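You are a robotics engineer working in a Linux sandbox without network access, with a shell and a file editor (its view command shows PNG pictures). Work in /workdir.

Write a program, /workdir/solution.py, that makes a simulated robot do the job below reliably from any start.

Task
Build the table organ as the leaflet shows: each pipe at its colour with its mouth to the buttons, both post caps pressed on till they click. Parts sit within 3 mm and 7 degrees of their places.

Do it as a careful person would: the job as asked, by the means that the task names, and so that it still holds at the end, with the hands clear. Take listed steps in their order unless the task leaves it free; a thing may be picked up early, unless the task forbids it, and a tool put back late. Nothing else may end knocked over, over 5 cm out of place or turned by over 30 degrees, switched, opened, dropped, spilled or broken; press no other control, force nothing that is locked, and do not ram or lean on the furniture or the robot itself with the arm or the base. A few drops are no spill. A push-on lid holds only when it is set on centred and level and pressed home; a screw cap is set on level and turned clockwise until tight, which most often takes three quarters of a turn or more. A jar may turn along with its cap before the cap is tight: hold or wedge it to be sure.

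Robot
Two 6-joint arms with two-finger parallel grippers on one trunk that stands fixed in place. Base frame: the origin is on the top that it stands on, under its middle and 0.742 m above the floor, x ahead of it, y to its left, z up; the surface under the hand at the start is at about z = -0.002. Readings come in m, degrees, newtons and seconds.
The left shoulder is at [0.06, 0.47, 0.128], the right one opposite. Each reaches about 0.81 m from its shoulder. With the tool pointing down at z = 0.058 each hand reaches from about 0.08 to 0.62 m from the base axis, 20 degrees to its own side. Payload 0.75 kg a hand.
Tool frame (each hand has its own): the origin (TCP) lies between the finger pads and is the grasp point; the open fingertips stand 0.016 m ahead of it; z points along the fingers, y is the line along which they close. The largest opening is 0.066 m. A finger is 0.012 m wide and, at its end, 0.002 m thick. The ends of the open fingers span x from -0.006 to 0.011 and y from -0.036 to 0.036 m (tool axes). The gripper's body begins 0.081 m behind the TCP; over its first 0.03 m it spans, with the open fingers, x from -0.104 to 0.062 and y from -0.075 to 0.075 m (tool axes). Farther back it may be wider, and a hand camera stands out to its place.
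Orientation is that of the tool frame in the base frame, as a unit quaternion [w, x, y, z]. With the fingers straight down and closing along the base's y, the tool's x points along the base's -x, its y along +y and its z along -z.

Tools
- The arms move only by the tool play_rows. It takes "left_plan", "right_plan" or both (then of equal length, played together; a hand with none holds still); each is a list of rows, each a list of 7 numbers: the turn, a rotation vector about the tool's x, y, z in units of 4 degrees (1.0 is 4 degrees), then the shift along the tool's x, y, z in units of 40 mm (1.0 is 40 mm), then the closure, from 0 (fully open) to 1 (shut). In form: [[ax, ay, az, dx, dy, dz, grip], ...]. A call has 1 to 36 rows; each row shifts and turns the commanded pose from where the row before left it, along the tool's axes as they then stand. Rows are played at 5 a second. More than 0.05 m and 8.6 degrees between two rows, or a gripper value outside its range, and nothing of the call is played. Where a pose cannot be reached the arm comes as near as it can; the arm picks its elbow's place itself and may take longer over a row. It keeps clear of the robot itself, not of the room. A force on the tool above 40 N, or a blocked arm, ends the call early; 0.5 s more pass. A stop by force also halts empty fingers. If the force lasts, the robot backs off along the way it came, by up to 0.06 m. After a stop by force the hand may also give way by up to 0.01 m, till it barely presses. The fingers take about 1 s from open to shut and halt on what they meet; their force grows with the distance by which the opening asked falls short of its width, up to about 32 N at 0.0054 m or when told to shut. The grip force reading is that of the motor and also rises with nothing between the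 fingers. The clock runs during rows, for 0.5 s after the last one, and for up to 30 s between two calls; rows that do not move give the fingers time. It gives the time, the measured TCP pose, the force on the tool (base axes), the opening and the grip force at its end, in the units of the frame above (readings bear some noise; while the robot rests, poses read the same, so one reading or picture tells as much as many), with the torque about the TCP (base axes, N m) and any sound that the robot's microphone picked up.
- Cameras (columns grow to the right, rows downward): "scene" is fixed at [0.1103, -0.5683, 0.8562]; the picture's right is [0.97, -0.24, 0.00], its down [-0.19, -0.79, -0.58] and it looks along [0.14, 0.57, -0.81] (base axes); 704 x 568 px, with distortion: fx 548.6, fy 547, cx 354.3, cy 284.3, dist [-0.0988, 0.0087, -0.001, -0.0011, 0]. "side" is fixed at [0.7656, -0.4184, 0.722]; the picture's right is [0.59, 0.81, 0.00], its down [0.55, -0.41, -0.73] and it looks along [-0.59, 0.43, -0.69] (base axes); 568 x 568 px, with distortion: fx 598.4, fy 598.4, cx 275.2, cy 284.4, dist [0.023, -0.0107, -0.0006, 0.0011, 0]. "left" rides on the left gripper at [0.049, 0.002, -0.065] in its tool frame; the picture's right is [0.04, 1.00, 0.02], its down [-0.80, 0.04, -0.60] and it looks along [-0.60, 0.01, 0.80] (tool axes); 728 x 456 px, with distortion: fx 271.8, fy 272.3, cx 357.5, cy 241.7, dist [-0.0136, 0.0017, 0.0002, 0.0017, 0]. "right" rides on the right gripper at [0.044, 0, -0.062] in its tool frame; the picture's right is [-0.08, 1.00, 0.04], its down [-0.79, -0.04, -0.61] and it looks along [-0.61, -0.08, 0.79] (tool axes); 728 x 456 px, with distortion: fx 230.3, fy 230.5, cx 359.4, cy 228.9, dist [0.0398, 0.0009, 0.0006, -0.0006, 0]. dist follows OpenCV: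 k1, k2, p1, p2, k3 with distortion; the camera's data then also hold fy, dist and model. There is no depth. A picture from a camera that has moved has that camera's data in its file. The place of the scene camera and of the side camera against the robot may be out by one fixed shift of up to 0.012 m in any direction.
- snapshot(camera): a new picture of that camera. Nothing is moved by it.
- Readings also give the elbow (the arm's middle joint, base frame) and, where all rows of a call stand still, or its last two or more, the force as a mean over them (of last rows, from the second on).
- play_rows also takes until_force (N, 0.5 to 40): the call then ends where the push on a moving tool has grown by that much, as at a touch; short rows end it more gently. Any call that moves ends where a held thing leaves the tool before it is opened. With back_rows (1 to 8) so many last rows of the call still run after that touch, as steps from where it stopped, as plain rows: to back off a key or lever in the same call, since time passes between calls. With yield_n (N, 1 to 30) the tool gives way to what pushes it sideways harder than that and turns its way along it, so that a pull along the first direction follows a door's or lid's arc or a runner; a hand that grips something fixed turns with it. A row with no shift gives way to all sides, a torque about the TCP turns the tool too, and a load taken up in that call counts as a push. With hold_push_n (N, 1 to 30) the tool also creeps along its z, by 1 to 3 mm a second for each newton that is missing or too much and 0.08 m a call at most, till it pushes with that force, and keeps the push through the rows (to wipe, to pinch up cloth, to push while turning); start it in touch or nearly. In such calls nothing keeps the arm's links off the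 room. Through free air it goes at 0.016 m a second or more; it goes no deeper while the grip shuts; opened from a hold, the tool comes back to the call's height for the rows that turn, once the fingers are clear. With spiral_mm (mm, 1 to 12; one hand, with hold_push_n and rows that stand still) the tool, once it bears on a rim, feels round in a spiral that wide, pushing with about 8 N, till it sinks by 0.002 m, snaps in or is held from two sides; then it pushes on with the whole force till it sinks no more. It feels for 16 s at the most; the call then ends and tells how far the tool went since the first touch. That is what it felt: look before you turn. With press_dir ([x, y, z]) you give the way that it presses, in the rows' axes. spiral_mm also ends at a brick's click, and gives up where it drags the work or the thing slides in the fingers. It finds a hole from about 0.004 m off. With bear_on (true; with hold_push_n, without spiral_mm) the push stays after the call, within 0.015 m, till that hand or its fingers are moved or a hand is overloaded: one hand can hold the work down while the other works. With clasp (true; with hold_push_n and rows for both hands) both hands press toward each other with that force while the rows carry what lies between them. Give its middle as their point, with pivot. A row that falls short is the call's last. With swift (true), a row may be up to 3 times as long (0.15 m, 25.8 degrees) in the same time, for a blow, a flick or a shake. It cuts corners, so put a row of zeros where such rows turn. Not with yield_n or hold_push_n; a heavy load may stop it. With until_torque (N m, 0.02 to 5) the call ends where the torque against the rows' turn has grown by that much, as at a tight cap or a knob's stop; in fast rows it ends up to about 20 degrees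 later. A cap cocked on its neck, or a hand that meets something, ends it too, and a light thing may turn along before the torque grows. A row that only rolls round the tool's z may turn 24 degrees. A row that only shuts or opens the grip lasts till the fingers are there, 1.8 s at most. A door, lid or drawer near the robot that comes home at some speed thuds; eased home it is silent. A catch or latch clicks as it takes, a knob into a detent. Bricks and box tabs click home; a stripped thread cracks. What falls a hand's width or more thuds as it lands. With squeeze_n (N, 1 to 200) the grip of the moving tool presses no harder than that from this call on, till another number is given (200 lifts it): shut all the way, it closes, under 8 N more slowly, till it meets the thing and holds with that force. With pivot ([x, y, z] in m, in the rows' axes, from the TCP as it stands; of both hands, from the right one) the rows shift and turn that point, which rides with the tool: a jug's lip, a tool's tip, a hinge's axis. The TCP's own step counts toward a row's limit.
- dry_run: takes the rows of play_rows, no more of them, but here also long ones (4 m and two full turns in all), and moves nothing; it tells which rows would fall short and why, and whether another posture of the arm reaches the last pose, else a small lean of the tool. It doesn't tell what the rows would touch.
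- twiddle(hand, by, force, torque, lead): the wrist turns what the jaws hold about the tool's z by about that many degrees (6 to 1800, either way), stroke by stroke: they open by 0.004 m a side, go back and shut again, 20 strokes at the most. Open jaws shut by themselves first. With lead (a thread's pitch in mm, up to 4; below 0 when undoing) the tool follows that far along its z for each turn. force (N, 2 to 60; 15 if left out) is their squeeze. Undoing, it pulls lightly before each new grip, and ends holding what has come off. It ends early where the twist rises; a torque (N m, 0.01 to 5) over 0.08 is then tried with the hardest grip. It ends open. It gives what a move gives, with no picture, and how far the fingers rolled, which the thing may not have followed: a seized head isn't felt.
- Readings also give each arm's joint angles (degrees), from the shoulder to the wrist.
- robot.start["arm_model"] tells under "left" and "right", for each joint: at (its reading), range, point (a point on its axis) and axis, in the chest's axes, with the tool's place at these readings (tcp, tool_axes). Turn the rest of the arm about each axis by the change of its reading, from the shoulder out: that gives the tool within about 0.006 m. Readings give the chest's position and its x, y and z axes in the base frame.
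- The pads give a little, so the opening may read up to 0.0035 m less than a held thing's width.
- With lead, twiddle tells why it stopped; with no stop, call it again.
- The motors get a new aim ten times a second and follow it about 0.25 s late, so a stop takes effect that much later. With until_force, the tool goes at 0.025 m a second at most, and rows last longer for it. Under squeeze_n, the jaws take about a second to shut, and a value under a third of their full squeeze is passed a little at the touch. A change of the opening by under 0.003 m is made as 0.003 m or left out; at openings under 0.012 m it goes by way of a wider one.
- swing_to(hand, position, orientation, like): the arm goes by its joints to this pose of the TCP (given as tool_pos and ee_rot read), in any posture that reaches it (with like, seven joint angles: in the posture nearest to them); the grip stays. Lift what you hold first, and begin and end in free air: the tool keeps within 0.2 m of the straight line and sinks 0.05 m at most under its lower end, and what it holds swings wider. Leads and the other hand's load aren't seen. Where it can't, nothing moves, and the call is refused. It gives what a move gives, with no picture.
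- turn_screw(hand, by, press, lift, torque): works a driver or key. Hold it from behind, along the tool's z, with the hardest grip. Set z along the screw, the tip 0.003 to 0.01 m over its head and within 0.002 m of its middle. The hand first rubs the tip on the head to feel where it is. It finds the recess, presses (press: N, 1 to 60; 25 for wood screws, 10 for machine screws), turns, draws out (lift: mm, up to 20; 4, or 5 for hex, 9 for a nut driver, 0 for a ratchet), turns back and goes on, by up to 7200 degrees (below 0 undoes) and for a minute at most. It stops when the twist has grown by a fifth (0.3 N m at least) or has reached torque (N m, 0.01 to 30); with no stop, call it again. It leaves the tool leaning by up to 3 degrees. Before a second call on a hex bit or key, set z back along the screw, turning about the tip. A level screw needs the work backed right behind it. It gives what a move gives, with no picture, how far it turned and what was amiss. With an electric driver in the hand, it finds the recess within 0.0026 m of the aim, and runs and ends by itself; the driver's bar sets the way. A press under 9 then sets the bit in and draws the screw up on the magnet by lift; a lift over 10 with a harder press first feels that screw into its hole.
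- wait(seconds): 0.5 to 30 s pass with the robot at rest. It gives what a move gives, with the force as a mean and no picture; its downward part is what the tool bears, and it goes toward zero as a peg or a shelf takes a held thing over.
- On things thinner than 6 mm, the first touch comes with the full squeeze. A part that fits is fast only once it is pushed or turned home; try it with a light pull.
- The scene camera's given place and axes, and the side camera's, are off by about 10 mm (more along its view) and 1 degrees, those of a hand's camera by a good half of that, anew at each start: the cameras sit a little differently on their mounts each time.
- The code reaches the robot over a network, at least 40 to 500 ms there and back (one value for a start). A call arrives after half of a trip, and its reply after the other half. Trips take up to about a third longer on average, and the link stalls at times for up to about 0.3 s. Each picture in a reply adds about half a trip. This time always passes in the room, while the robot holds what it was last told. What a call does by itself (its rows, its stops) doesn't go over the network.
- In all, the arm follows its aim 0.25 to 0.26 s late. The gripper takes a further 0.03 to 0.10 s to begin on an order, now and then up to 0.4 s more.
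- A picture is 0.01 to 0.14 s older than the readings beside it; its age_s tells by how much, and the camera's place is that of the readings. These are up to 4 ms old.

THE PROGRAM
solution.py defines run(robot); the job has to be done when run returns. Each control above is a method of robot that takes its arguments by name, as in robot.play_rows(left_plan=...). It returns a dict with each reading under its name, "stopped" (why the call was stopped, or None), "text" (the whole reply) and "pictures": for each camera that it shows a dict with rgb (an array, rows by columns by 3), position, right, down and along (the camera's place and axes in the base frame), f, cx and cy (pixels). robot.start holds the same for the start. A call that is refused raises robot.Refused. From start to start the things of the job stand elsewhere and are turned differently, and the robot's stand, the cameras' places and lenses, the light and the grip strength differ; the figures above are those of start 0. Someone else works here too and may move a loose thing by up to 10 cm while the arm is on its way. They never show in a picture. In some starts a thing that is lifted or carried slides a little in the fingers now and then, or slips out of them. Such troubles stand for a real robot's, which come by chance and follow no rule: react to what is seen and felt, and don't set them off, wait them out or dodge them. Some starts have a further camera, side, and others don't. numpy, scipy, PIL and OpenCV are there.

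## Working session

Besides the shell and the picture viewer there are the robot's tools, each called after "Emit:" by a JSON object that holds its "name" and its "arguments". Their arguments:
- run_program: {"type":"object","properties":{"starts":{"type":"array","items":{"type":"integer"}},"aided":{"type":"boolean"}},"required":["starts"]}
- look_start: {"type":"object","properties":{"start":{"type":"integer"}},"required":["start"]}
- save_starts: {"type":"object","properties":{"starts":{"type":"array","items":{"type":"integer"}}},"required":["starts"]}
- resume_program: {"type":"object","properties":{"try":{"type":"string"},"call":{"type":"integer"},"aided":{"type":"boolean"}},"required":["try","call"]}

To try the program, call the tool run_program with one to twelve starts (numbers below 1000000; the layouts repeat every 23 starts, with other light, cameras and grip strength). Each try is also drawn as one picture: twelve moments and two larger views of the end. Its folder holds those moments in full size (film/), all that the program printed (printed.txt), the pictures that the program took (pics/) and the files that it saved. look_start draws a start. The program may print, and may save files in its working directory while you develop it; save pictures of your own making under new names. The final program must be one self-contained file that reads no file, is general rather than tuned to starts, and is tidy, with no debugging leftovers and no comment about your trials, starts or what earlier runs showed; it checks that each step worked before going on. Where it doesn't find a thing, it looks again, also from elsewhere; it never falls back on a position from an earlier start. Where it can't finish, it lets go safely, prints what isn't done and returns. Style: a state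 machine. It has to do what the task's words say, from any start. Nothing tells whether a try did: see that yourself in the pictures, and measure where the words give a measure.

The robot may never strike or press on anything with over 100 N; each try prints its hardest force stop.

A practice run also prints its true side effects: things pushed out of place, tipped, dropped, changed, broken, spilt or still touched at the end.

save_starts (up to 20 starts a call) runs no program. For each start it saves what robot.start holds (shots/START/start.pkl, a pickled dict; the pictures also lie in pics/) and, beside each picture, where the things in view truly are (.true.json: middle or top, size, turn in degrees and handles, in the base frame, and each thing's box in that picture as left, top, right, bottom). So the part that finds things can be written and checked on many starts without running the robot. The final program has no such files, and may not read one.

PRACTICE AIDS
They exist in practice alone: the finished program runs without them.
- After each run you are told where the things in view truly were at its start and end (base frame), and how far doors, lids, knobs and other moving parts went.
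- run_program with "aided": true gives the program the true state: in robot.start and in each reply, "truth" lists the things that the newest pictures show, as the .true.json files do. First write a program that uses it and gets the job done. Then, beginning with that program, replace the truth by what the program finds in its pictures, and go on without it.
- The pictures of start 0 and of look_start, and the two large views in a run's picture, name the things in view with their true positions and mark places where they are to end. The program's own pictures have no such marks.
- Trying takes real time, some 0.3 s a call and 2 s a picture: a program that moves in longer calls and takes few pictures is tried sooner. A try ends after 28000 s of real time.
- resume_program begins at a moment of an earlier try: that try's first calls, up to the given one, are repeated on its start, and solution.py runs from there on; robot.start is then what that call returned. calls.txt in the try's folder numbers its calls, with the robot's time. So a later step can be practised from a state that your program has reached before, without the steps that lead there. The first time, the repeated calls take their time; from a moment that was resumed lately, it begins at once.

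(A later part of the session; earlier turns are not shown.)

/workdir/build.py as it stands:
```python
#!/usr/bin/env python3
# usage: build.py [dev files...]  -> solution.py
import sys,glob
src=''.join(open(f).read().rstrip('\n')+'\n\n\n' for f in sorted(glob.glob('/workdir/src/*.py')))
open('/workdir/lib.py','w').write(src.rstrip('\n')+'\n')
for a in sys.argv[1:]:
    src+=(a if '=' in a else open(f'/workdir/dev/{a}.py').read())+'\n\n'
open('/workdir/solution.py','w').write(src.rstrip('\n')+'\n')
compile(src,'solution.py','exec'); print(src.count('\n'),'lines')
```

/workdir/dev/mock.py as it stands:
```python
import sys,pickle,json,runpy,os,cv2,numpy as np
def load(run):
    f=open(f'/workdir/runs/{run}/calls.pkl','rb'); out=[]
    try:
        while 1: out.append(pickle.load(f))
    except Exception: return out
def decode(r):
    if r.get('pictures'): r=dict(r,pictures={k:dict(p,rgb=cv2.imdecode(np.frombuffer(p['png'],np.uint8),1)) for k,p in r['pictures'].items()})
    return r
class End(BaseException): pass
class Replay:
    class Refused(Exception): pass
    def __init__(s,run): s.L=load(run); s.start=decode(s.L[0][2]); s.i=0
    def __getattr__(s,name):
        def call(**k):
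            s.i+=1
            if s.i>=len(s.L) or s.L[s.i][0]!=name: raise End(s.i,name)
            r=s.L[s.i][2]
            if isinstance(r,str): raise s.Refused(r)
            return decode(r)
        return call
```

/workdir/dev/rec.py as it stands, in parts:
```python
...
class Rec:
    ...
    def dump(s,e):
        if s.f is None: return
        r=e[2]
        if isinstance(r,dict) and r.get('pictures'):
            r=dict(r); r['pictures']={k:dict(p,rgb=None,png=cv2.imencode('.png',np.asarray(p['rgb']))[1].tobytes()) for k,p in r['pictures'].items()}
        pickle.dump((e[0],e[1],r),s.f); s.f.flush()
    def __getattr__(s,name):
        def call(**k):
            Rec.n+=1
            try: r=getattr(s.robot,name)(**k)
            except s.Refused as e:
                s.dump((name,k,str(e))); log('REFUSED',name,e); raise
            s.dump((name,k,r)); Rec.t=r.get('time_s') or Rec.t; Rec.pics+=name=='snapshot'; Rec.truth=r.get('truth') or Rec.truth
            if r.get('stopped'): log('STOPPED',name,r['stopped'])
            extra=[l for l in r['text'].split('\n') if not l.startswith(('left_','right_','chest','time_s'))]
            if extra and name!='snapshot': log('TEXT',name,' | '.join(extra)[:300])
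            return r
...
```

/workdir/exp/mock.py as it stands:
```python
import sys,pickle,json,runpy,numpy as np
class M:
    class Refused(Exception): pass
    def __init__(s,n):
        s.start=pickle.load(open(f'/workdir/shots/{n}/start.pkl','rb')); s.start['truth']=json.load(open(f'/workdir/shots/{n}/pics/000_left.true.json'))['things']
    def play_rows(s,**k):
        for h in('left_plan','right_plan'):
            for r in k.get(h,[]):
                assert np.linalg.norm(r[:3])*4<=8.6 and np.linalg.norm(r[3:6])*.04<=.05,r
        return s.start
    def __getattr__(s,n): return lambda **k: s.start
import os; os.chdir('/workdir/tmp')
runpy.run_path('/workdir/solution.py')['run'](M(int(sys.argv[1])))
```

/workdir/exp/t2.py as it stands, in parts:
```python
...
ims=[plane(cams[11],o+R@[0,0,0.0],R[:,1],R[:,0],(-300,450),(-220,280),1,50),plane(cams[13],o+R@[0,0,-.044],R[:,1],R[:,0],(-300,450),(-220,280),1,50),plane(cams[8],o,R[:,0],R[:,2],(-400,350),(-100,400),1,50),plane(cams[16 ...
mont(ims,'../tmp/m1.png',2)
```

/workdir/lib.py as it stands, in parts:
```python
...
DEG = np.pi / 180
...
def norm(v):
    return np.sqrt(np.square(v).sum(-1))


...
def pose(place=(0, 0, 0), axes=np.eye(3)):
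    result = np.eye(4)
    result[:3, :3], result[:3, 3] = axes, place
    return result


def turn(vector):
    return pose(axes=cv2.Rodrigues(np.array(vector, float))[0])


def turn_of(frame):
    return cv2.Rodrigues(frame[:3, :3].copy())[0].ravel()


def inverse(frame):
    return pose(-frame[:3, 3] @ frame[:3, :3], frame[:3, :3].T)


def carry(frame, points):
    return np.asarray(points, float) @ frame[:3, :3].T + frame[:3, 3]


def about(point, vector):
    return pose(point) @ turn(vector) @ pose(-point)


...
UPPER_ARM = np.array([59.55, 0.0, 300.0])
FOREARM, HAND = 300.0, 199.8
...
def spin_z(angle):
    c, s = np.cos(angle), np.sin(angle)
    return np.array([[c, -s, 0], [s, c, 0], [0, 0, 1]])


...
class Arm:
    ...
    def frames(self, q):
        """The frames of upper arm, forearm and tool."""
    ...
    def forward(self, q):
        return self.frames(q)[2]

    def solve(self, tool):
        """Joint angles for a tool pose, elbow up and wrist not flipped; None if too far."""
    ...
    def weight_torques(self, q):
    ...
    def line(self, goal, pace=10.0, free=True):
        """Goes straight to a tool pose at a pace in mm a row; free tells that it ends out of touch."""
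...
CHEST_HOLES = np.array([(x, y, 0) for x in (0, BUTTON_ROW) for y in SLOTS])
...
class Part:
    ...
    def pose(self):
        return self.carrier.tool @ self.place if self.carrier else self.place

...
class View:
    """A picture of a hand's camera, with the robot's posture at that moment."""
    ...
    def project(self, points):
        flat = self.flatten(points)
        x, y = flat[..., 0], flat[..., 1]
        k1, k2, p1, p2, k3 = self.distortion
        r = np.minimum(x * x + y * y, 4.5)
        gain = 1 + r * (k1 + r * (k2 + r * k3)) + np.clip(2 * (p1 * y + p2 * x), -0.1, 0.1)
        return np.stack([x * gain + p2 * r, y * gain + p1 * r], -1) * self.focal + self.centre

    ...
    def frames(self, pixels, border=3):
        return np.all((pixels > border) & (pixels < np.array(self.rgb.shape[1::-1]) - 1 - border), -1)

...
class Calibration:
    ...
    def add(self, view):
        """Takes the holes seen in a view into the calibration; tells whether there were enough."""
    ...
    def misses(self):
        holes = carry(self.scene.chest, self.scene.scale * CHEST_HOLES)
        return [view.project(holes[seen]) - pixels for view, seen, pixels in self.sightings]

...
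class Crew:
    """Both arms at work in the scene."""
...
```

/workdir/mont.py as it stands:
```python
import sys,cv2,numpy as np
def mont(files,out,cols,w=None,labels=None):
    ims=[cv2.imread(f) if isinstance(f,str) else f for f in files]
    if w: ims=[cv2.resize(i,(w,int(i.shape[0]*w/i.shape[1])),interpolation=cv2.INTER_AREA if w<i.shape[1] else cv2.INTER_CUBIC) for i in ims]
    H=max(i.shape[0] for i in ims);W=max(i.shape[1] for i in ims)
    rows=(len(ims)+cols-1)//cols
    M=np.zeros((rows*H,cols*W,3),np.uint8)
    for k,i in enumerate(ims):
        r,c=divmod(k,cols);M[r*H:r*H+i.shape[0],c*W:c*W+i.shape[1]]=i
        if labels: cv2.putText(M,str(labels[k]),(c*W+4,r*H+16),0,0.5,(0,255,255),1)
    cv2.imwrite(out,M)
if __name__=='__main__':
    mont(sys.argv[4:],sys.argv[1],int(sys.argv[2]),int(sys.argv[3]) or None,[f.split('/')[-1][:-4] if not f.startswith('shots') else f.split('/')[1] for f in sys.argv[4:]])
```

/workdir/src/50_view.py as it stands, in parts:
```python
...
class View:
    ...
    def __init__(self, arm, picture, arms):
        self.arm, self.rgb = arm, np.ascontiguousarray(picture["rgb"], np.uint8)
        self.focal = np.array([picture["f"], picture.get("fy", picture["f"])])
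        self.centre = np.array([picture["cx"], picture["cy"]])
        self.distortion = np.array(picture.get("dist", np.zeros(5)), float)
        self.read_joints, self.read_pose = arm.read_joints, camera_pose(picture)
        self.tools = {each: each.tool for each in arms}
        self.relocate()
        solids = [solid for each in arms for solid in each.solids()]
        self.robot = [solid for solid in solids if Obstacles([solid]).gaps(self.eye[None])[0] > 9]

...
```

```bash
cd /workdir; sed -i "s/('left_','right_','chest','time_s')/('left','right','chest','time_s')/" dev/rec.py; cat > dev/tools.py <<'E'
import sys,os; sys.path[:0]=['/workdir','/workdir/dev']
os.environ['OPENBLAS_NUM_THREADS']='1'
from lib import *
import lib,pickle,time
from mock import *
from mont import mont
np.set_printoptions(precision=2,suppress=True,linewidth=220)
def getcal(c): return (c.scene.chest,c.scene.scale,[(a.offsets,a.mount_error) for a in c.arms])
def setcal(c,v):
    c.scene.chest,c.scene.scale=v[:2]
    for a,o in zip(c.arms,v[2]): a.offsets,a.mount_error=o
class Run:
    def __init__(s,run):
        s.run=run; r=Replay(run); s.c=Crew(r); s.L=r.L; s.truth=r.start.get('truth'); s.shots=[]; st=r.start
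        for i,(n,k,rep) in enumerate(r.L):
            if isinstance(rep,str): continue
            if 'left_tool_pos' in rep: st=rep
            if n=='snapshot': s.shots.append((st,k['camera'],rep,i))
        f=f'/workdir/runs/{run}/cal.pkl'
        if os.path.exists(f): setcal(s.c,pickle.load(open(f,'rb')))
    def view(s,p):
        st,cam,rep,i=s.shots[p-1]; s.c.link.state=st
        v=View(s.c.arms[cam=='right'],decode(rep)['pictures'][cam],s.c.arms); v.p=p; return v
    def savecal(s): pickle.dump(getcal(s.c),open(f'/workdir/runs/{s.run}/cal.pkl','wb'))
E
cat > tmp/t.py <<'E'
from tools import *
for n in sys.argv[1:]:
    r=Run(f'011_start{n}'); c=r.c
    for p in range(3,len(r.shots)+1): c.calibration.add(r.view(p))
    r.savecal(); S=c.calibration.sightings
    print(n,c.scene.chest[:3,3],' '.join('%d%s:%.2f'%(v.p,v.arm.side[0],np.median(norm(m))) for (v,_,_),m in zip(S,c.calibration.misses())))
    pickle.dump([(v.p,h,px) for v,h,px in S],open(f'/workdir/runs/{r.run}/sight.pkl','wb'))
E
export PYTHONPATH=/workdir/dev; (python3 tmp/t.py 0 2 3 6 & python3 tmp/t.py 8 9 15 19; wait)
```

```text
Traceback (most recent call last):
  File "/workdir/tmp/t.py", line 1, in <module>
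    from tools import *
  File "/workdir/dev/tools.py", line 3, in <module>
    from lib import *
  File "/workdir/lib.py", line 11, in <module>
    import cv2
ModuleNotFoundError: No module named 'cv2'
Traceback (most recent call last):
  File "/workdir/tmp/t.py", line 1, in <module>
    from tools import *
  File "/workdir/dev/tools.py", line 3, in <module>
    from lib import *
  File "/workdir/lib.py", line 11, in <module>
    import cv2
ModuleNotFoundError: No module named 'cv2'
```

```bash
cd /workdir; cat > py <<'E'
#!/bin/bash
OPENBLAS_NUM_THREADS=1 PYTHONPATH=$PYTHONPATH:/workdir/dev:/workdir exec python3 "$@"
E
chmod +x py; (./py tmp/t.py 0 2 3 6 & ./py tmp/t.py 8 9 15 19; wait)
```

```text
0 [346.66 -16.81  47.55] 3l:0.17 4l:0.28 5l:0.15 6l:0.17 7l:0.13 8l:0.30 9l:0.18 10l:0.30 11l:0.28 12l:0.50 13l:0.27 14l:0.18 15l:0.30 16r:0.20 17r:0.15 18r:0.14 19r:0.19 20r:0.16 21r:0.12 22r:0.13 23r:0.13
2 [372.41   2.19  45.33] 3l:0.49 4l:0.16 5l:0.13 6l:0.16 7l:0.27 8l:0.27 9l:0.28 10l:0.39 11l:0.24 12l:0.44 13l:0.25 14l:0.21 15l:0.16 16r:0.40 17r:1.65 18r:0.82 19r:0.85 20r:2.60 21r:0.26 22r:0.59 23r:4.16 24r:0.40 25r:0.63 26r:1.60 27r:1.07 28r:2.74 30r:0.58 31r:0.84 33r:1.04 36l:0.36 37l:0.15 38l:0.27
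3 [412.06  -9.06  39.77] 3l:0.16 4l:0.35 5l:0.16 6l:0.58 7l:0.40 8l:0.18 9l:0.33 10l:0.45 11l:0.42 12l:0.32 13l:0.40 14l:0.24 15l:0.28 16r:0.29 17r:0.99 18r:0.84 19r:0.40 20r:0.31 21r:0.69 22r:0.40 23r:0.56 24r:0.45 25r:0.50 26r:0.42 27r:0.72 28r:0.71 29r:0.29 30r:0.51 33r:0.63 36l:0.45 41l:0.49
6 [426.84  68.83  49.18] 3l:0.26 4l:0.69 5l:0.33 6l:0.25 7l:0.31 8l:0.47 9l:0.49 10l:0.34 11l:0.36 12l:0.45 13l:0.41 14l:0.36 15l:0.38 16r:0.25 17r:0.37 18r:0.56 19r:0.31 20r:0.28 21r:0.23 22r:0.41 23r:0.31 24r:0.33 25r:0.34 26r:0.18 27r:0.18 28r:0.24 31r:0.43 32r:0.35 33r:0.27 34r:0.54 36l:0.53
8 [415.36  92.9   47.41] 3l:0.31 4l:0.19 5l:0.29 6l:0.23 7l:0.17 8l:0.33 9l:0.25 10l:0.28 11l:0.37 12l:0.28 13l:0.47 14l:0.35 15l:0.28 16r:0.32 17r:0.21 18r:0.73 19r:0.25 20r:0.43 21r:0.28 22r:0.23 23r:0.37 24r:0.27 25r:0.27 26r:0.36 27r:0.27 28r:0.41 33r:0.73 36l:0.18 38l:0.48 41l:0.19
9 [387.1  -10.17  44.11] 3l:0.60 4l:0.35 5l:0.64 6l:2.36 7l:0.88 8l:0.16 9l:0.61 10l:2.70 11l:0.50 12l:0.74 13l:0.33 14l:0.49 15l:3.19 16r:0.30 17r:0.20 18r:0.20 19r:0.18 20r:0.53 21r:0.24 22r:0.19 23r:0.16 24r:0.25 25r:0.17 26r:0.43 27r:0.35 28r:0.28 31r:0.36 33r:0.24 36l:0.50 37l:1.63
15 [402.58 -55.8   39.45] 3l:0.29 4l:0.24 5l:0.24 6l:0.23 7l:0.26 8l:0.22 9l:0.26 10l:0.16 11l:0.27 12l:0.24 13l:0.36 14l:0.37 15l:0.22 16r:0.36 17r:0.53 18r:0.31 19r:0.28 20r:0.32 21r:0.19 22r:0.46 23r:0.30 24r:0.42 25r:0.58 26r:0.47 27r:0.32 28r:0.22 29r:0.36 31r:0.17 33r:0.16 34r:0.24 37l:0.24 40l:0.18 41l:0.17
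19 [440.82 -12.8   39.98] 3l:0.17 4l:0.32 5l:0.23 6l:0.35 7l:0.20 8l:0.10 9l:0.32 10l:0.23 11l:0.27 12l:0.39 13l:0.22 14l:0.35 15l:0.19 16r:0.35 17r:0.15 18r:0.30 19r:0.17 20r:0.61 21r:0.55 22r:0.27 23r:0.18 24r:0.46 25r:0.20 26r:1.36 27r:0.56 28r:0.35 29r:0.15 33r:0.29 38l:0.44 40l:0.30
```

```bash
cd /workdir; cat > tmp/t.py <<'E'
from tools import *
def dirs(r,p,arm):
    i=r.shots[p-1][3]; Q=[np.delete(e[2][arm.side+'_joint angles'],2)*arm.senses for e in r.L[:i] if isinstance(e[2],dict) and 'left_tool_pos' in e[2]]
    d=np.zeros(6)
    for q in Q[::-1]:
        m=(d==0)&(np.abs(Q[-1]-q)>1); d[m]=np.sign(Q[-1]-q)[m]
    return d,Q[-1]-Q[-2]
for n in sys.argv[1:]:
    r=Run(f'011_start{n}'); c=r.c; S=[(r.view(p),h,px) for p,h,px in pickle.load(open(f'/workdir/runs/{r.run}/sight.pkl','rb'))]
    for arm in c.arms:
        V=[s for s in S if s[0].arm is arm]
        for v,_,_ in V: v.G=arm.weight_torques(v.read_joints); v.D,v.last=dirs(r,v.p,arm); v.base=inverse(arm.forward(v.read_joints))@v.read_pose
        out=[]
        for name,w in (('base',(0,0,0)),('flex',(1,0,0)),('gsign',(0,1,0)),('dir',(0,0,1)),('all',(1,1,1))):
            def f(x):
                H=carry(pose(c.scene.chest[:3,3]+x[:3]*5,c.scene.chest[:3,:3]@spin_z(x[3]*.02)),(c.scene.scale+x[4]*.01)*CHEST_HOLES); M=pose(x[11:14]*6)@turn(x[14:17]*.007); o=[]
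                for v,h,px in V:
                    v.pose=arm.forward(v.read_joints+x[5:11]*.04+w[0]*x[17:23]*v.G*[0,.003,.003,.02,.02,.05]+w[1]*x[23:29]*.01*np.tanh(v.G/.03)+w[2]*x[29:35]*.01*v.D)@v.base@M; v.eye=v.pose[:3,3]; o.append((v.project(H[h])-px).ravel()/.2)
                return np.concatenate(o+[x])
            x0=np.zeros(35); x0[5:11]=arm.offsets/.04
            q=least_squares(f,x0,max_nfev=20); x=q.x
            out.append('%s %.2f'%(name,.2*np.sqrt(np.mean(q.fun[:-35]**2))))
        print(n,arm.side[0],*out,'flex',x[17:23]*[0,.003,.003,.02,.02,.05]/DEG,'gs',x[23:29]*.01/DEG,'dir',x[29:35]*.01/DEG,'last',np.abs([v.last for v,_,_ in V]).max(0))
E
(./py tmp/t.py 0 2 3 6 & ./py tmp/t.py 8 9 15 19; wait)
```

```text
0 l base 0.24 flex 0.20 gsign 0.23 dir 0.23 all 0.18 flex [ 0.   -0.02 -0.03 -0.18 -0.04  2.49] gs [ 0.    0.03 -0.01  0.02  0.03 -0.11] dir [-0.01  0.   -0.   -0.03  0.   -0.01] last [0.2 0.4 1.1 0.4 0.9 0.4]
0 r base 0.15 flex 0.15 gsign 0.15 dir 0.14 all 0.14 flex [ 0.    0.01  0.03  0.02 -0.06 -1.41] gs [ 0.    0.   -0.02  0.    0.01  0.09] dir [ 0.02  0.02  0.02  0.01 -0.01 -0.04] last [0.1 0.3 0.5 0.2 0.3 0.3]
2 l base 0.20 flex 0.19 gsign 0.20 dir 0.18 all 0.17 flex [ 0.    0.01  0.02 -0.12 -0.04 -1.1 ] gs [-0.   -0.01 -0.01  0.01 -0.    0.06] dir [-0.    0.01  0.01  0.01  0.02 -0.02] last [0.1 0.2 0.3 0.5 0.2 0.6]
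2 r base 1.16 flex 0.93 gsign 1.10 dir 1.07 all 0.84 flex [ 0.   -0.08 -0.22 -0.08  0.1  -7.22] gs [-0.    0.1   0.02  0.22  0.05  0.18] dir [-0.02  0.05  0.01  0.13  0.03 -0.05] last [0.1 0.1 0.2 0.2 0.2 0.2]
3 l base 0.24 flex 0.23 gsign 0.24 dir 0.23 all 0.21 flex [ 0.    0.   -0.01  0.14  0.01  4.26] gs [ 0.    0.   -0.01  0.03  0.02 -0.22] dir [-0.   -0.    0.    0.03  0.01  0.04] last [0.2 0.2 0.3 0.8 0.2 0.7]
3 r base 0.42 flex 0.41 gsign 0.41 dir 0.39 all 0.37 flex [ 0.   -0.    0.   -0.14 -0.03 -0.49] gs [0.   0.04 0.01 0.05 0.01 0.07] dir [-0.01  0.03  0.   -0.    0.01 -0.01] last [0.3 0.2 0.2 0.4 0.2 0.6]
6 l base 0.38 flex 0.36 gsign 0.37 dir 0.37 all 0.34 flex [ 0.   -0.02 -0.03 -0.11  0.03  7.86] gs [-0.    0.03  0.    0.02 -0.   -0.36] dir [-0.    0.04  0.02 -0.01 -0.02  0.04] last [0.1 0.4 0.6 0.1 0.3 0.2]
6 r base 0.21 flex 0.20 gsign 0.21 dir 0.20 all 0.18 flex [ 0.    0.01 -0.03  0.03  0.1  -2.37] gs [ 0.   -0.02  0.01  0.   -0.01  0.11] dir [ 0.01 -0.    0.   -0.   -0.02 -0.  ] last [0.1 0.2 0.2 0.7 0.2 0.3]
8 l base 0.30 flex 0.28 gsign 0.30 dir 0.29 all 0.26 flex [ 0.    0.01 -0.06 -0.05  0.01  2.87] gs [ 0.   -0.02  0.02 -0.01 -0.   -0.08] dir [ 0.02  0.01  0.01 -0.01  0.01  0.03] last [0.1 0.1 0.2 0.2 0.2 0.2]
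8 r base 0.27 flex 0.23 gsign 0.26 dir 0.26 all 0.18 flex [-0.    0.01 -0.1  -0.16 -0.35 -4.59] gs [ 0.   -0.02  0.04  0.03  0.15  0.19] dir [ 0.   -0.01 -0.   -0.01 -0.01 -0.04] last [0.2 0.2 0.4 0.7 0.4 0.6]
9 l base 0.88 flex 0.65 gsign 0.87 dir 0.86 all 0.59 flex [-0.    0.04 -0.27  0.49 -0.03  9.22] gs [ 0.   -0.07  0.11 -0.21  0.07 -0.49] dir [ 0.02 -0.02 -0.02 -0.12 -0.04 -0.02] last [0.2 0.4 0.8 0.1 0.5 0.2]
9 r base 0.19 flex 0.19 gsign 0.18 dir 0.16 all 0.14 flex [ 0.    0.    0.03 -0.08 -0.02  0.66] gs [ 0.    0.01 -0.02  0.03 -0.   -0.05] dir [ 0.01  0.02  0.02  0.02  0.02 -0.01] last [0.4 0.4 0.7 0.6 0.5 0.2]
15 l base 0.20 flex 0.18 gsign 0.19 dir 0.18 all 0.16 flex [-0.    0.01 -0.02 -0.11  0.    0.71] gs [ 0.    0.01 -0.01  0.03  0.   -0.06] dir [ 0.   -0.    0.   -0.    0.01  0.01] last [0.2 0.2 0.2 0.2 0.4 0.4]
15 r base 0.27 flex 0.24 gsign 0.26 dir 0.26 all 0.23 flex [ 0.   -0.01 -0.02 -0.22 -0.04 -0.68] gs [-0.    0.02  0.01  0.   -0.    0.02] dir [ 0.    0.   -0.   -0.02 -0.02 -0.02] last [0.2 0.3 0.3 1.  0.2 0.5]
19 l base 0.22 flex 0.17 gsign 0.20 dir 0.20 all 0.15 flex [ 0.    0.01 -0.08 -0.17  0.02 -0.57] gs [ 0.    0.   -0.01  0.04  0.01  0.02] dir [ 0.   -0.01 -0.    0.03 -0.01  0.01] last [0.2 0.8 1.3 0.5 0.5 0.3]
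19 r base 0.34 flex 0.33 gsign 0.33 dir 0.31 all 0.29 flex [-0.   -0.01 -0.02  0.07 -0.04  2.76] gs [-0.    0.03 -0.02 -0.03  0.03 -0.2 ] dir [ 0.02 -0.01  0.01 -0.    0.01  0.03] last [0.1 0.3 0.5 0.3 0.3 0.3]
```

```bash
cd /workdir; cat > tmp/t.py <<'E'
from tools import *
for n in sys.argv[1:]:
    r=Run(f'011_start{n}'); c=r.c; S=[(r.view(p),h,px) for p,h,px in pickle.load(open(f'/workdir/runs/{r.run}/sight.pkl','rb'))]
    for arm in c.arms:
        V=[s for s in S if s[0].arm is arm]; v=V[0][0]; f0,c0,d0=v.focal,v.centre,v.distortion
        for v,_,_ in V: v.base=inverse(arm.forward(v.read_joints))@v.read_pose
        out=[]
        for name,w in (('base',(0,0,0)),('gain',(0,1,0)),('tilt',(0,0,1)),('all',(1,1,1)),('lens',(1,0,0))):
            def f(x):
                H=carry(pose(c.scene.chest[:3,3]+x[:3]*5,c.scene.chest[:3,:3]@spin_z(x[3]*.02))@turn(w[2]*x[29:32]*.02),(c.scene.scale+x[4]*.01)*CHEST_HOLES); M=pose(x[11:14]*6)@turn(x[14:17]*.007); o=[]
                for v,h,px in V:
                    v.focal=f0*(1+w[0]*(x[17]*.02+x[18]*np.array([0,.005]))); v.centre=c0+w[0]*x[19:21]*5; v.distortion=d0+w[0]*np.r_[x[21]*.02,x[22]*.01,0,0,0]
                    v.pose=arm.forward(v.read_joints*(1+w[1]*x[23:29]*.02)+x[5:11]*.04)@v.base@M; v.eye=v.pose[:3,3]; o.append((v.project(H[h])-px).ravel()/.2)
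                return np.concatenate(o+[x])
            x0=np.zeros(35); x0[5:11]=arm.offsets/.04
            q=least_squares(f,x0,max_nfev=20); x=q.x
            out.append('%s %.2f'%(name,.2*np.sqrt(np.mean(q.fun[:-35]**2))))
        print(n,arm.side[0],*out,'f%',x[17:19]*[2,.5],'c',x[19:21]*5,'k',x[21:23]*[2,1],r.shots[v.p-1][2]['pictures'][arm.side]['model'],d0*100,'mount',x[11:14]*6)
E
(./py tmp/t.py 0 2 3 6 & ./py tmp/t.py 8 9 15 19; wait)
```

```text
0 l base 0.24 gain 0.20 tilt 0.23 all 0.19 lens 0.24 f% [-0.06 -0.05] c [-0.38 -0.73] k [ 0.23 -0.1 ] radial [-1.36  0.17  0.02  0.17  0.  ] mount [ 1.94  2.29 14.12]
0 r base 0.15 gain 0.14 tilt 0.15 all 0.14 lens 0.14 f% [-0.22 -0.  ] c [-0.36 -0.17] k [-0.1   0.11] radial [ 3.98  0.09  0.06 -0.06  0.  ] mount [-2.46  0.25 -1.95]
2 l base 0.20 gain 0.18 tilt 0.19 all 0.16 lens 0.19 f% [-0.07  0.1 ] c [-0.46 -0.6 ] k [-0.31  0.18] radial [1.11 0.35 0.04 0.07 0.  ] mount [0.23 0.01 4.26]
2 r base 1.16 gain 0.95 tilt 1.14 all 0.87 lens 1.08 f% [ 0.02 -0.3 ] c [ 1.88 -4.18] k [ 2.32 -0.89] radial [ 1.01 -1.07 -0.06 -0.15  0.  ] mount [ 0.08 -1.41 -3.65]
3 l base 0.24 gain 0.24 tilt 0.23 all 0.21 lens 0.24 f% [-0.1  -0.02] c [-0.42 -0.31] k [-0.12  0.03] radial [ 4.93 -0.14 -0.02 -0.02  0.  ] mount [ 1.05 -0.33  0.34]
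3 r base 0.42 gain 0.41 tilt 0.32 all 0.28 lens 0.41 f% [-0.45 -0.09] c [-0.19 -0.4 ] k [ 0.65 -0.54] radial [ 3.61 -0.6  -0.05 -0.11  0.  ] mount [-6.57  3.95  8.31]
6 l base 0.38 gain 0.35 tilt 0.36 all 0.33 lens 0.36 f% [ 0.45 -0.13] c [-2.01  0.93] k [-0.93  0.39] radial [-0.65  1.18 -0.   -0.19  0.  ] mount [-0.95 -0.87 -0.96]
6 r base 0.21 gain 0.21 tilt 0.17 all 0.15 lens 0.21 f% [-0.02 -0.  ] c [-0.  -0.3] k [ 0.06 -0.04] radial [ 5.92 -2.6  -0.06 -0.11  0.  ] mount [ 2.15 -1.98 -8.56]
8 l base 0.30 gain 0.26 tilt 0.27 all 0.23 lens 0.28 f% [-0.13  0.06] c [-0.62 -1.32] k [-0.08  0.04] radial [ 3.4   0.42 -0.09 -0.05  0.  ] mount [  2.58   1.38 -12.01]
8 r base 0.27 gain 0.26 tilt 0.26 all 0.24 lens 0.26 f% [-0.23 -0.01] c [-0.47 -0.52] k [ 0.13 -0.02] radial [ 4.17 -1.07  0.   -0.1   0.  ] mount [ 3.05 -1.15  8.11]
9 l base 0.88 gain 0.64 tilt 0.77 all 0.60 lens 0.86 f% [-0.83  0.19] c [ 0.61 -1.5 ] k [-0.1  -0.57] radial [ 4.38 -2.35 -0.07 -0.02  0.  ] mount [-1.71 -1.09  5.7 ]
9 r base 0.19 gain 0.18 tilt 0.18 all 0.16 lens 0.18 f% [0.03 0.06] c [-0.4  -0.67] k [-0.24  0.19] radial [3.6  0.19 0.19 0.04 0.  ] mount [ 3.26 -5.94 -7.06]
15 l base 0.20 gain 0.18 tilt 0.16 all 0.13 lens 0.16 f% [-0.29  0.08] c [-0.65 -1.2 ] k [ 0.13 -0.16] radial [0.05 1.32 0.08 0.11 0.  ] mount [ 0.25 -2.21 14.44]
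15 r base 0.27 gain 0.25 tilt 0.23 all 0.21 lens 0.27 f% [-0.28  0.03] c [-0.17 -0.47] k [ 0.31 -0.24] radial [ 2.59 -1.74  0.12 -0.24  0.  ] mount [-0.71  0.74  1.11]
19 l base 0.22 gain 0.14 tilt 0.17 all 0.13 lens 0.19 f% [-0.34  0.09] c [-0.54 -0.98] k [-0.23  0.05] radial [ 5.99 -0.55 -0.1   0.05  0.  ] mount [ 0.27  0.87 -6.79]
19 r base 0.34 gain 0.33 tilt 0.33 all 0.30 lens 0.33 f% [ 0.45 -0.01] c [-0.73  0.46] k [-0.67  0.21] radial [ 4.66 -3.39 -0.02 -0.    0.  ] mount [4.05 3.86 5.27]
```

```bash
cd /workdir; sed -i 's/self.centre = np.array(\[picture\["cx"\], picture\["cy"\]\])/self.centre = np.array([picture["cx"], picture["cy"]]) - 0.5/' src/50_view.py; python3 build.py; cat > tmp/t.py <<'E'
from tools import *
ims=[];lab=[]
for n,side in ((2,1),(9,0)):
    r=Run(f'011_start{n}'); c=r.c; S=[(r.view(p),h,px) for p,h,px in pickle.load(open(f'/workdir/runs/{r.run}/sight.pkl','rb'))]
    H=carry(c.scene.chest,c.scene.scale*CHEST_HOLES); arm=c.arms[side]
    for v,h,px in S:
        if v.arm is not arm: continue
        m=v.project(H[h])-px; st=r.shots[v.p-1][0]; i=r.shots[v.p-1][3]; nx=r.L[i+1][2] if i+1<len(r.L) else st
        c.link.state=st; b=inverse(arm.mount)@inverse(arm.read_tool)@v.read_pose
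        print(n,v.p,'mean',m.mean(0),'sd',m.std(0),(v.read_joints/DEG).round(),'dq',np.delete(np.subtract(st[arm.side+'_joint angles'],r.L[i-2][2][arm.side+'_joint angles']),2),'cam',b[:3,3],turn_of(b)/DEG)
        if norm(m.mean(0))>2.2:
            im=v.rgb[...,::-1].copy(); im[v.unmasked==0]//=2
            for a,d in zip(px,m): cv2.line(im,tuple(a.round().astype(int)),tuple((a+5*d).round().astype(int)),(0,255,0))
            ims.append(im); lab.append(f'{n} {v.p}')
mont(ims[:6],'tmp/m1.png',3,600,lab)
E
./py tmp/t.py
```

```text
969 lines
2 16 mean [-0.3  -0.78] sd [0.15 0.15] [61. 15. 67. -3. 83. 62.] dq [0. 0. 0. 0. 0. 0.] cam [0.79 0.23 0.94] [-0.15  0.03  0.12]
2 17 mean [-0.48  1.06] sd [0.56 0.29] [ 17.  11. 107.  65.  74.  15.] dq [ 0.   0.   0.1  0.1 -0.1  0. ] cam [0.36 0.26 0.62] [-0.13  0.06  0.13]
2 18 mean [-1.39 -0.33] sd [0.62 0.23] [  50.   -7.  122.   42.   15. -155.] dq [ 0.   0.   0.   0.   0.  -0.2] cam [0.46 0.24 0.44] [-0.28  0.05  0.17]
2 19 mean [ 0.34 -0.34] sd [0.11 0.17] [  75.   -9.  138. -121.   18.  -70.] dq [0.  0.  0.  0.  0.  0.1] cam [0.43 0.26 0.77] [-0.19  0.03  0.16]
2 20 mean [-3.04 -0.76] sd [0.26 0.2 ] [ 58. -16. 125.   2.  20. 162.] dq [0.  0.  0.  0.1 0.  0. ] cam [0.4  0.24 0.85] [-0.2  -0.03  0.16]
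2 21 mean [-0.49 -0.26] sd [0.07 0.21] [  72.   40.   30.  -14.   93. -160.] dq [ 0.   0.1 -0.1  0.   0.  -0.1] cam [0.32 0.2  0.72] [-0.26 -0.05  0.07]
2 22 mean [-0.49 -0.74] sd [0.71 0.43] [ 46.  46.  33.  18. 106. -59.] dq [0.  0.1 0.  0.  0.2 0.1] cam [ 0.76 -0.23  0.6 ] [-0.31  0.08  0.1 ]
2 23 mean [-2.44  3.51] sd [0.64 0.75] [ 54.  50.  25.  20.  98. 133.] dq [0. 0. 0. 0. 0. 0.] cam [ 0.47 -0.    0.81] [-0.12  0.06  0.08]
2 24 mean [-0.4  -0.54] sd [0.39 0.2 ] [ 80.  19.  94. -41.  46. 157.] dq [ 0.1 -0.1  0.2 -0.2  0.   0. ] cam [0.13 0.24 0.61] [-0.1   0.    0.12]
2 25 mean [-0.42 -1.18] sd [0.24 0.26] [ 81.  21.  93. -50.  65. -77.] dq [ 0.   0.   0.  -0.1  0.   0. ] cam [0.49 0.39 0.8 ] [-0.29  0.    0.1 ]
2 26 mean [-1.18 -1.72] sd [0.26 0.34] [  57.   18.   81.   -0.   62. -136.] dq [ 0.  -0.1  0.   0.1 -0.1 -0.1] cam [0.53 0.22 0.98] [-0.23 -0.06  0.09]
2 27 mean [ 0.18 -1.23] sd [0.33 0.46] [ 48.  -2. 123.  40.  21.  27.] dq [ 0.  -0.1  0.2  0.1  0.   0.1] cam [0.34 0.16 1.  ] [-0.19  0.09  0.14]
2 28 mean [1.97 0.65] sd [0.14 0.39] [ 52.   6. 125. 123.  14.  97.] dq [ 0.   0.1  0.  -0.2  0.   0.1] cam [0.46 0.08 0.85] [-0.25 -0.03  0.11]
2 30 mean [-1.03 -0.69] sd [0.38 0.13] [  33.  -33.  126.    2.   64. -159.] dq [0.  0.  0.  0.  0.1 0. ] cam [ 0.72 -0.05  0.79] [-0.29 -0.07  0.07]
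2 31 mean [ 0.33 -0.16] sd [0.46 0.1 ] [  44.  -29.  126.  -18.   51. -141.] dq [0. 0. 0. 0. 0. 0.] cam [0.5  0.29 0.61] [-0.25  0.01  0.11]
2 33 mean [-0.9  -1.45] sd [0.12 0.08] [  35.   -2.   86.    1.   73. -157.] dq [ 0.   0.  -0.1  0.   0.   0. ] cam [0.42 0.25 0.57] [-0.27 -0.06  0.15]
9 3 mean [-1.04 -0.32] sd [0.19 0.16] [-61.  14.  68.   3.  82. -62.] dq [ 0.  -0.1  0.3  0.  -0.3  0. ] cam [-0.29 -0.1  -0.2 ] [0.02 0.05 0.02]
9 4 mean [-0.64 -0.51] sd [0.31 0.32] [-83.   0. 106.  48.  57.  -3.] dq [ 0.   0.1  0.1 -0.1 -0.2  0.2] cam [ 0.09  0.1  -0.14] [0.02 0.08 0.01]
9 5 mean [-0.78 -0.98] sd [0.33 0.31] [-85.  -8. 144. 115.  36.  47.] dq [0.2 0.1 0.  0.1 0.  0. ] cam [-0.08 -0.06 -0.22] [ 0.16  0.11 -0.02]
9 6 mean [ 1.77 -0.3 ] sd [0.19 0.4 ] [-53.  -9. 116. -12.  29. 165.] dq [0. 0. 0. 0. 0. 0.] cam [-0.08  0.36 -0.16] [0.18 0.17 0.05]
9 7 mean [ 0.07 -1.14] sd [0.31 0.17] [ -44.   -7.  119.  -40.   32. -136.] dq [-0.1  0.   0.   0.1  0.   0. ] cam [-0.45 -0.2   0.06] [0.04 0.14 0.05]
9 8 mean [-0.52 -0.56] sd [0.13 0.12] [-70.  39.  34.  20.  98. 147.] dq [ 0.   0.4 -0.8 -0.1  0.5 -0.1] cam [-0.15 -0.25 -0.21] [0.13 0.07 0.1 ]
9 9 mean [-0.06 -0.34] sd [0.42 0.3 ] [-80.  45.  49.  45.  94.  38.] dq [ 0.1  0.   0.3 -0.1 -0.2  0.1] cam [-0.19 -0.12 -0.15] [0.04 0.13 0.03]
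9 10 mean [ 0.2  -3.09] sd [0.69 0.46] [-54.  50.  27. -12.  94.   7.] dq [ 0.   0.2 -0.2  0.1 -0.2  0. ] cam [ 0.18 -0.37  0.25] [0.11 0.09 0.08]
9 11 mean [-0.59 -0.26] sd [0.31 0.4 ] [ -62.   48.   28.   -0.   93. -151.] dq [ 0.   0.1 -0.2  0.   0.1  0.1] cam [ 0.06  0.01 -0.2 ] [0.1  0.05 0.03]
9 12 mean [-0.79 -0.48] sd [0.63 0.35] [-60.  26.  79.   6.  57.  58.] dq [ 0.  -0.1  0.1  0.  -0.1  0. ] cam [ 0.38 -0.13 -0.14] [0.15 0.07 0.08]
9 13 mean [-0.45 -0.23] sd [0.21 0.22] [-81.  25.  86.  49.  49. 142.] dq [ 0.1  0.   0.  -0.1  0.   0. ] cam [-0.02 -0.17  0.03] [0.15 0.13 0.09]
9 14 mean [-0.76 -0.44] sd [0.37 0.37] [ -77.   10.  108.   51.   41. -159.] dq [0.  0.  0.  0.  0.  0.1] cam [0.11 0.05 0.03] [ 0.16  0.02 -0.05]
9 15 mean [-1.65  2.48] sd [0.23 0.61] [ -48.    2.  133. -116.   20.  -93.] dq [0. 0. 0. 0. 0. 0.] cam [ 0.15 -0.13 -0.22] [0.08 0.07 0.01]
9 36 mean [-0.39 -0.93] sd [0.1  0.28] [ -58.    4.  102.  -26.   54. -101.] dq [0. 0. 0. 0. 0. 0.] cam [ 0.2  -0.05 -0.08] [0.06 0.04 0.03]
9 37 mean [ 1.   -0.04] sd [0.11 0.31] [-46.  -5. 102.   6.  95.  17.] dq [ 0.  -0.1  0.   0.   0.   0. ] cam [ 0.37 -0.   -0.21] [0.03 0.13 0.07]
```

View /workdir/tmp/m1.png

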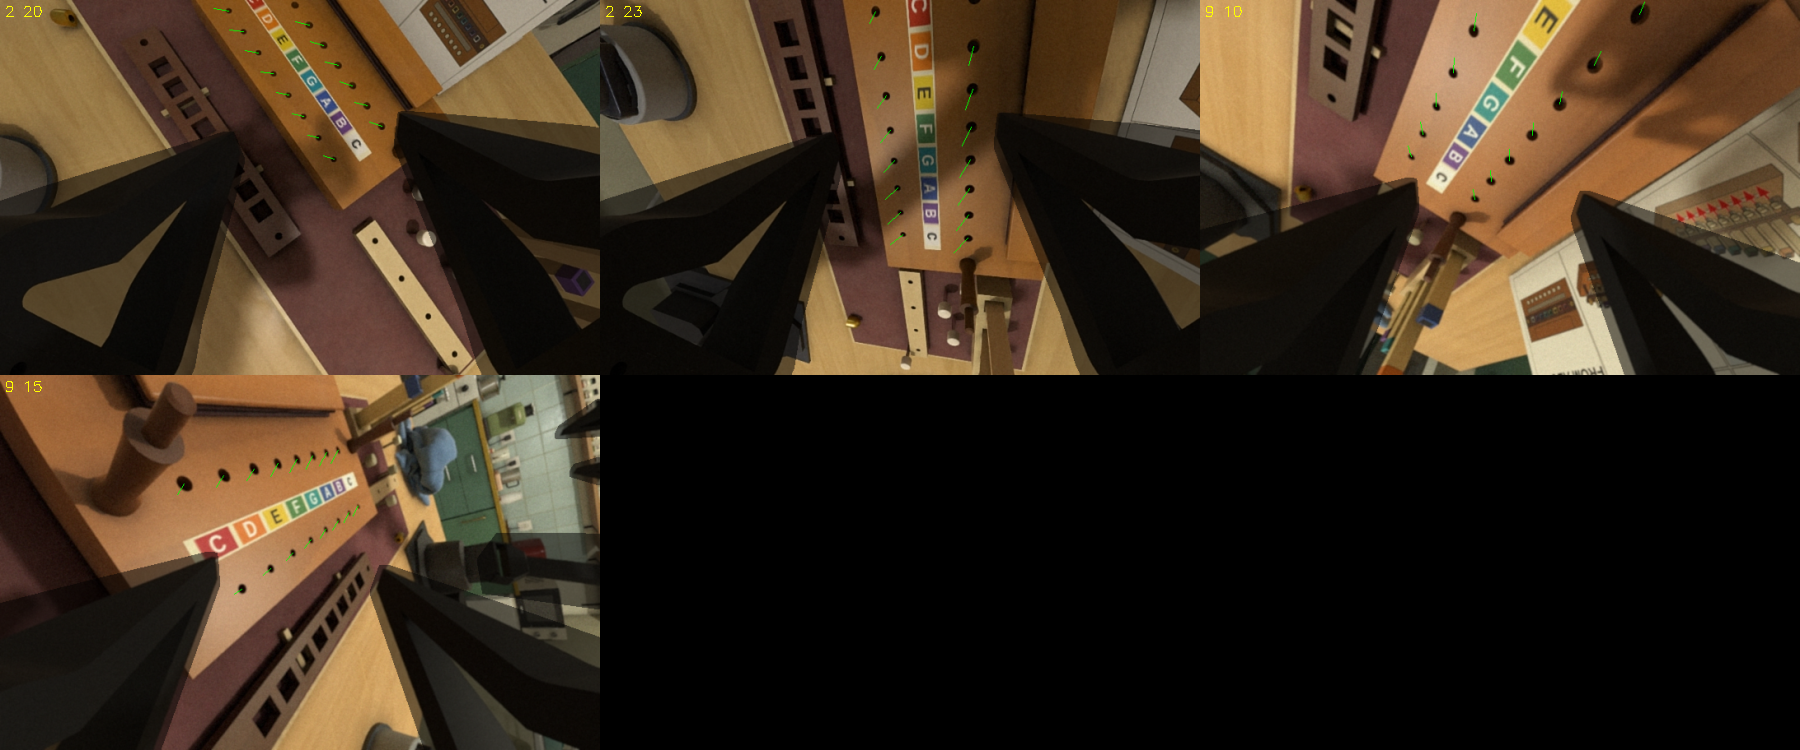

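```bash
cd /workdir; cat > tmp/t.py <<'E'
from tools import *
for a in sys.argv[1:]:
    n,side=a[:-1],a[-1]=='r'
    r=Run(f'011_start{n}'); c=r.c; arm=c.arms[side]; V=[(r.view(p),h,px) for p,h,px in pickle.load(open(f'/workdir/runs/{r.run}/sight.pkl','rb')) if r.shots[p-1][1]==arm.side]
    for v,_,_ in V: v.base=inverse(arm.forward(v.read_joints))@v.read_pose
    B=np.array([np.r_[v.base[:3,3],turn_of(inverse(V[0][0].base)@v.base)/DEG] for v,_,_ in V]); print(a,'fk vs cam sd',B.std(0),'off',arm.offsets/DEG)
    def fkx(q,e):
        T=pose(arm.shoulder)
        for i,(o,ax) in enumerate(zip(([0,0,0],[0,0,0],UPPER_ARM,[0,0,200],[0,0,100],[0,0,100]),(Z,Y,Y,Z,Y,Z))): T=T@pose(o+e[i,:3]*2)@turn(e[i,3:]*.01)@turn(ax*q[i])
        return T@pose((0,0,99.8))
    for name in ('base',1,2,3,4,'geo'):
        N=17+(0 if name=='base' else 36 if name=='geo' else 12)
        def f(x):
            H=carry(pose(c.scene.chest[:3,3]+x[:3]*5,c.scene.chest[:3,:3]@spin_z(x[3]*.02)),(c.scene.scale+x[4]*.01)*CHEST_HOLES); M=pose(x[11:14]*6)@turn(x[14:17]*.007); o=[]
            for v,h,px in V:
                q=v.read_joints+x[5:11]*.04
                if N==29: q=q+.01*(x[17:23]*np.sin(name*q)+x[23:29]*np.cos(name*q))
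                v.pose=(fkx(q,x[17:].reshape(6,6)) if name=='geo' else arm.forward(q))@v.base@M; v.eye=v.pose[:3,3]; o.append((v.project(H[h])-px).ravel()/.2)
            return np.concatenate(o+[x])
        x0=np.zeros(N); x0[5:11]=arm.offsets/.04
        q=least_squares(f,x0,max_nfev=12); x=q.x
        print(a,name,'%.2f'%(.2*np.sqrt(np.mean(q.fun[:-N]**2))),np.hypot(x[17:23],x[23:29])*.57 if N==29 else x[17:].round(1))
E
(./py tmp/t.py 2r 3r 19l > tmp/o1 & ./py tmp/t.py 9l 6l 19r >tmp/o2; wait); cat tmp/o1 tmp/o2
```

```text
2r fk vs cam sd [0.2  0.29 0.24 0.06 0.05 0.04] off [ 0.41  0.44 -0.16 -3.51  3.75  0.86]
2r base 1.17 []
2r 1 0.82 [1.5  0.14 0.8  0.15 0.64 0.27]
2r 2 0.78 [0.48 0.13 0.52 0.21 0.35 0.36]
2r 3 0.90 [0.27 0.22 0.25 0.14 0.18 0.13]
2r 4 0.90 [0.28 0.22 0.26 0.19 0.13 0.21]
2r geo 0.66 [ 0.  -0.   0.1 -0.   0.4 -0.  -2.5  0.2  0.1 -1.5  0.1 -0.   0.1  0.2 -0.1  0.1 -0.1  0.4 -0.5  0.2  1.1 -1.   0.4 -0.4  0.1  0.4  1.1  1.1  0.4 -0.4 -0.3  0.4  0.3 -1.6  0.5 -0.2]
3r fk vs cam sd [0.2  0.25 0.25 0.06 0.04 0.05] off [ 0.76  0.22  0.24 -0.36 -2.51  5.21]
3r base 0.42 []
3r 1 0.38 [0.13 0.52 0.25 0.07 0.38 0.03]
3r 2 0.38 [0.03 0.13 0.06 0.02 0.09 0.03]
3r 3 0.37 [0.04 0.07 0.07 0.06 0.08 0.08]
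3r 4 0.39 [0.01 0.04 0.05 0.04 0.04 0.03]
3r geo 0.26 [ 0.   0.1 -0.  -0.2 -1.   0.1 -0.4  0.  -0.  -0.3  0.1  0.1  0.   0.  -0.1  0.   0.   0.1  0.   0.  -0.  -0.1 -0.  -0.  -0.2 -0.  -0.  -0.  -0.2 -0.   0.2 -0.   0.7 -0.1 -0.4  0.5]
19l fk vs cam sd [0.23 0.23 0.29 0.05 0.06 0.05] off [ 0.76  0.31 -0.53 -1.15 -0.31 -1.86]
19l base 0.21 []
19l 1 0.13 [0.14 0.26 0.14 0.1  0.15 0.02]
19l 2 0.14 [0.05 0.05 0.05 0.03 0.05 0.02]
19l 3 0.14 [0.05 0.01 0.05 0.03 0.04 0.02]
19l 4 0.12 [0.05 0.01 0.02 0.06 0.02 0.03]
19l geo 0.13 [-0.   0.1 -0.1 -0.3 -0.4  0.1 -0.3 -0.1 -0.1 -0.   0.   0.1  0.2 -0.1  0.5  0.1 -0.1 -0.2 -0.1 -0.1  0.1 -0.   0.  -0.1 -0.   0.1  0.1  0.1 -0.  -0.1  0.1  0.1 -0.6  0.  -0.1 -0.2]
9l fk vs cam sd [0.23 0.23 0.32 0.06 0.05 0.04] off [ 2.34 -0.33  0.13 -3.95  3.26 -0.92]
9l base 0.88 []
9l 1 0.54 [0.54 1.7  0.85 0.08 0.59 0.16]
9l 2 0.58 [0.16 0.47 0.26 0.06 0.2  0.08]
9l 3 0.56 [0.22 0.17 0.11 0.13 0.1  0.18]
9l 4 0.60 [0.24 0.1  0.04 0.13 0.04 0.03]
9l geo 0.49 [ 0.1 -0.   0.2  1.   1.9  0.2 -3.3  0.2  0.2  0.6 -0.1  0.2  0.1  0.3  0.8 -0.2 -0.   0.4  0.7  0.3  0.8 -0.3 -0.7 -0.4 -0.9  0.3  0.8  0.4  0.3 -0.4  0.4  0.3  1.2  0.1  0.1 -0. ]
6l fk vs cam sd [0.17 0.21 0.27 0.06 0.08 0.06] off [-1.86 -0.06  0.13  3.59 -1.14  2.92]
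6l base 0.37 []
6l 1 0.33 [0.29 0.22 0.05 0.09 0.36 0.03]
6l 2 0.33 [0.13 0.09 0.02 0.06 0.08 0.03]
6l 3 0.33 [0.07 0.07 0.02 0.03 0.06 0.09]
6l 4 0.34 [0.02 0.04 0.02 0.03 0.04 0.08]
6l geo 0.31 [-0.1 -0.1  0.1  0.2 -0.2 -0.2  0.6  0.1  0.1  0.1  0.  -0.2 -0.   0.1 -0.  -0.1  0.   0.2  0.3  0.1 -0.2  0.1 -0.2  0.3 -0.4 -0.1 -0.2 -0.2 -0.1  0.3 -0.2 -0.1  0.1  0.   0.   0.3]
19r fk vs cam sd [0.27 0.22 0.39 0.06 0.09 0.05] off [ 0.34  0.33 -0.37 -0.37 -2.04 -1.87]
19r base 0.35 []
19r 1 0.29 [0.04 0.16 0.13 0.04 0.37 0.08]
19r 2 0.30 [0.02 0.07 0.03 0.02 0.1  0.01]
19r 3 0.30 [0.01 0.05 0.02 0.04 0.06 0.08]
19r 4 0.31 [0.01 0.08 0.03 0.02 0.03 0.06]
19r geo 0.26 [-0.  -0.  -0.  -0.2 -0.1  0.   0.2  0.1 -0.  -0.2  0.   0.   0.1  0.1  0.2 -0.1 -0.   0.1 -0.1  0.1  0.1 -0.2  0.1 -0.  -0.2  0.1  0.1  0.1 -0.2 -0.   0.2  0.1  0.1 -0.  -0.3 -0.2]
```

```bash
cd /workdir; cat > tmp/t.py <<'E'
from tools import *
def lin(arm,q,d):
    u,f,t=arm.frames(q); w=t[:3,3]-HAND*t[:3,2]
    A=np.array([Z,u[:3,1],u[:3,1],f[:3,2],f[:3,1],t[:3,2]])*d[:,None]; P=np.array([arm.shoulder,arm.shoulder,f[:3,3],w,w,w])
    return pose(np.cross(A,t[:3,3]-P).sum(0))@about(t[:3,3],A.sum(0))@t
for a in sys.argv[1:]:
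    n,side=a[:-1],a[-1]=='r'
    r=Run(f'011_start{n}'); c=r.c; arm=c.arms[side]; V=[(r.view(p),h,px) for p,h,px in pickle.load(open(f'/workdir/runs/{r.run}/sight.pkl','rb')) if r.shots[p-1][1]==arm.side]
    for v,_,_ in V: v.T=arm.forward(v.read_joints); v.base=inverse(v.T)@v.read_pose
    for name in ('base','linread','lintrue'):
        N=17
        def f(x):
            H=carry(pose(c.scene.chest[:3,3]+x[:3]*5,c.scene.chest[:3,:3]@spin_z(x[3]*.02)),(c.scene.scale+x[4]*.01)*CHEST_HOLES); M=pose(x[11:14]*6)@turn(x[14:17]*.007); o=[]
            for v,h,px in V:
                d=x[5:11]*.04; T=arm.forward(v.read_joints+d)
                if name=='linread': T=lin(arm,v.read_joints,d)
                if name=='lintrue':
                    for _ in range(2): T=T@inverse(lin(arm,arm.solve(T),-d))@v.T
                v.pose=T@v.base@M; v.eye=v.pose[:3,3]; o.append((v.project(H[h])-px).ravel()/.2)
            return np.concatenate(o+[x])
        x0=np.zeros(N); x0[5:11]=arm.offsets/.04
        q=least_squares(f,x0,max_nfev=12); x=q.x
        print(a,name,'%.2f'%(.2*np.sqrt(np.mean(q.fun[:-N]**2))),x[5:11]*.04/DEG,x[11:14]*6)
E
(./py tmp/t.py 2r 3r 19l > tmp/o1 & ./py tmp/t.py 9l 6l 19r >tmp/o2; wait); cat tmp/o1 tmp/o2
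```

```text
2r base 1.17 [ 0.39  0.58 -0.24 -3.58  3.69 -0.86] [-1.55 -1.71 -2.63]
2r linread 1.19 [-0.03  0.58 -0.2  -3.65  3.65 -0.83] [-1.39 -1.13 -2.78]
2r lintrue 1.17 [ -1.5    0.73  -0.34  -3.79   3.63 -10.61] [ 6.47 -0.79 -1.82]
3r base 0.42 [ 0.73  0.63  0.16 -0.36 -2.52  3.83] [-6.75  4.01  7.47]
3r linread 0.42 [-1.64  0.61  0.14 -0.4  -2.52  0.46] [-4.6   3.72  6.97]
3r lintrue 0.41 [ 1.18  0.61  0.16 -0.44 -2.52  3.59] [-6.58  3.73  7.66]
19l base 0.21 [ 0.73  0.29 -0.53 -1.15 -0.31 -1.56] [ 0.18  1.2  -7.56]
19l linread 0.21 [ 0.22  0.29 -0.53 -1.15 -0.31 -1.42] [ 0.04  1.25 -7.59]
19l lintrue 0.21 [ 1.02  0.3  -0.53 -1.16 -0.31 -1.68] [ 0.3   1.15 -7.52]
9l base 0.88 [ 2.17 -0.36  0.22 -3.88  3.16  0.14] [-1.81 -0.65  4.22]
9l linread 0.96 [-1.55 -0.27  0.19 -3.83  3.19 -5.31] [ 3.82 -0.57  3.83]
9l lintrue 0.96 [ 0.61 -0.4   0.26 -3.77  3.16 -1.8 ] [-0.11 -1.27  4.77]
6l base 0.37 [-1.71  0.22  0.08  3.58 -1.15  2.51] [-0.67 -1.15 -0.35]
6l linread 0.41 [ 0.14  0.26  0.06  3.56 -1.18 -0.75] [ 2.51 -1.46 -1.16]
6l lintrue 0.40 [-1.03  0.13  0.11  3.59 -1.13  3.52] [-1.53 -1.08  0.22]
19r base 0.35 [ 0.35  0.34 -0.37 -0.37 -2.05 -1.19] [3.99 3.73 5.69]
19r linread 0.34 [ 1.77  0.36 -0.37 -0.35 -2.06 -2.49] [5.01 3.96 5.67]
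19r lintrue 0.34 [-1.07  0.34 -0.37 -0.33 -2.06 -1.44] [4.22 3.68 5.86]
```

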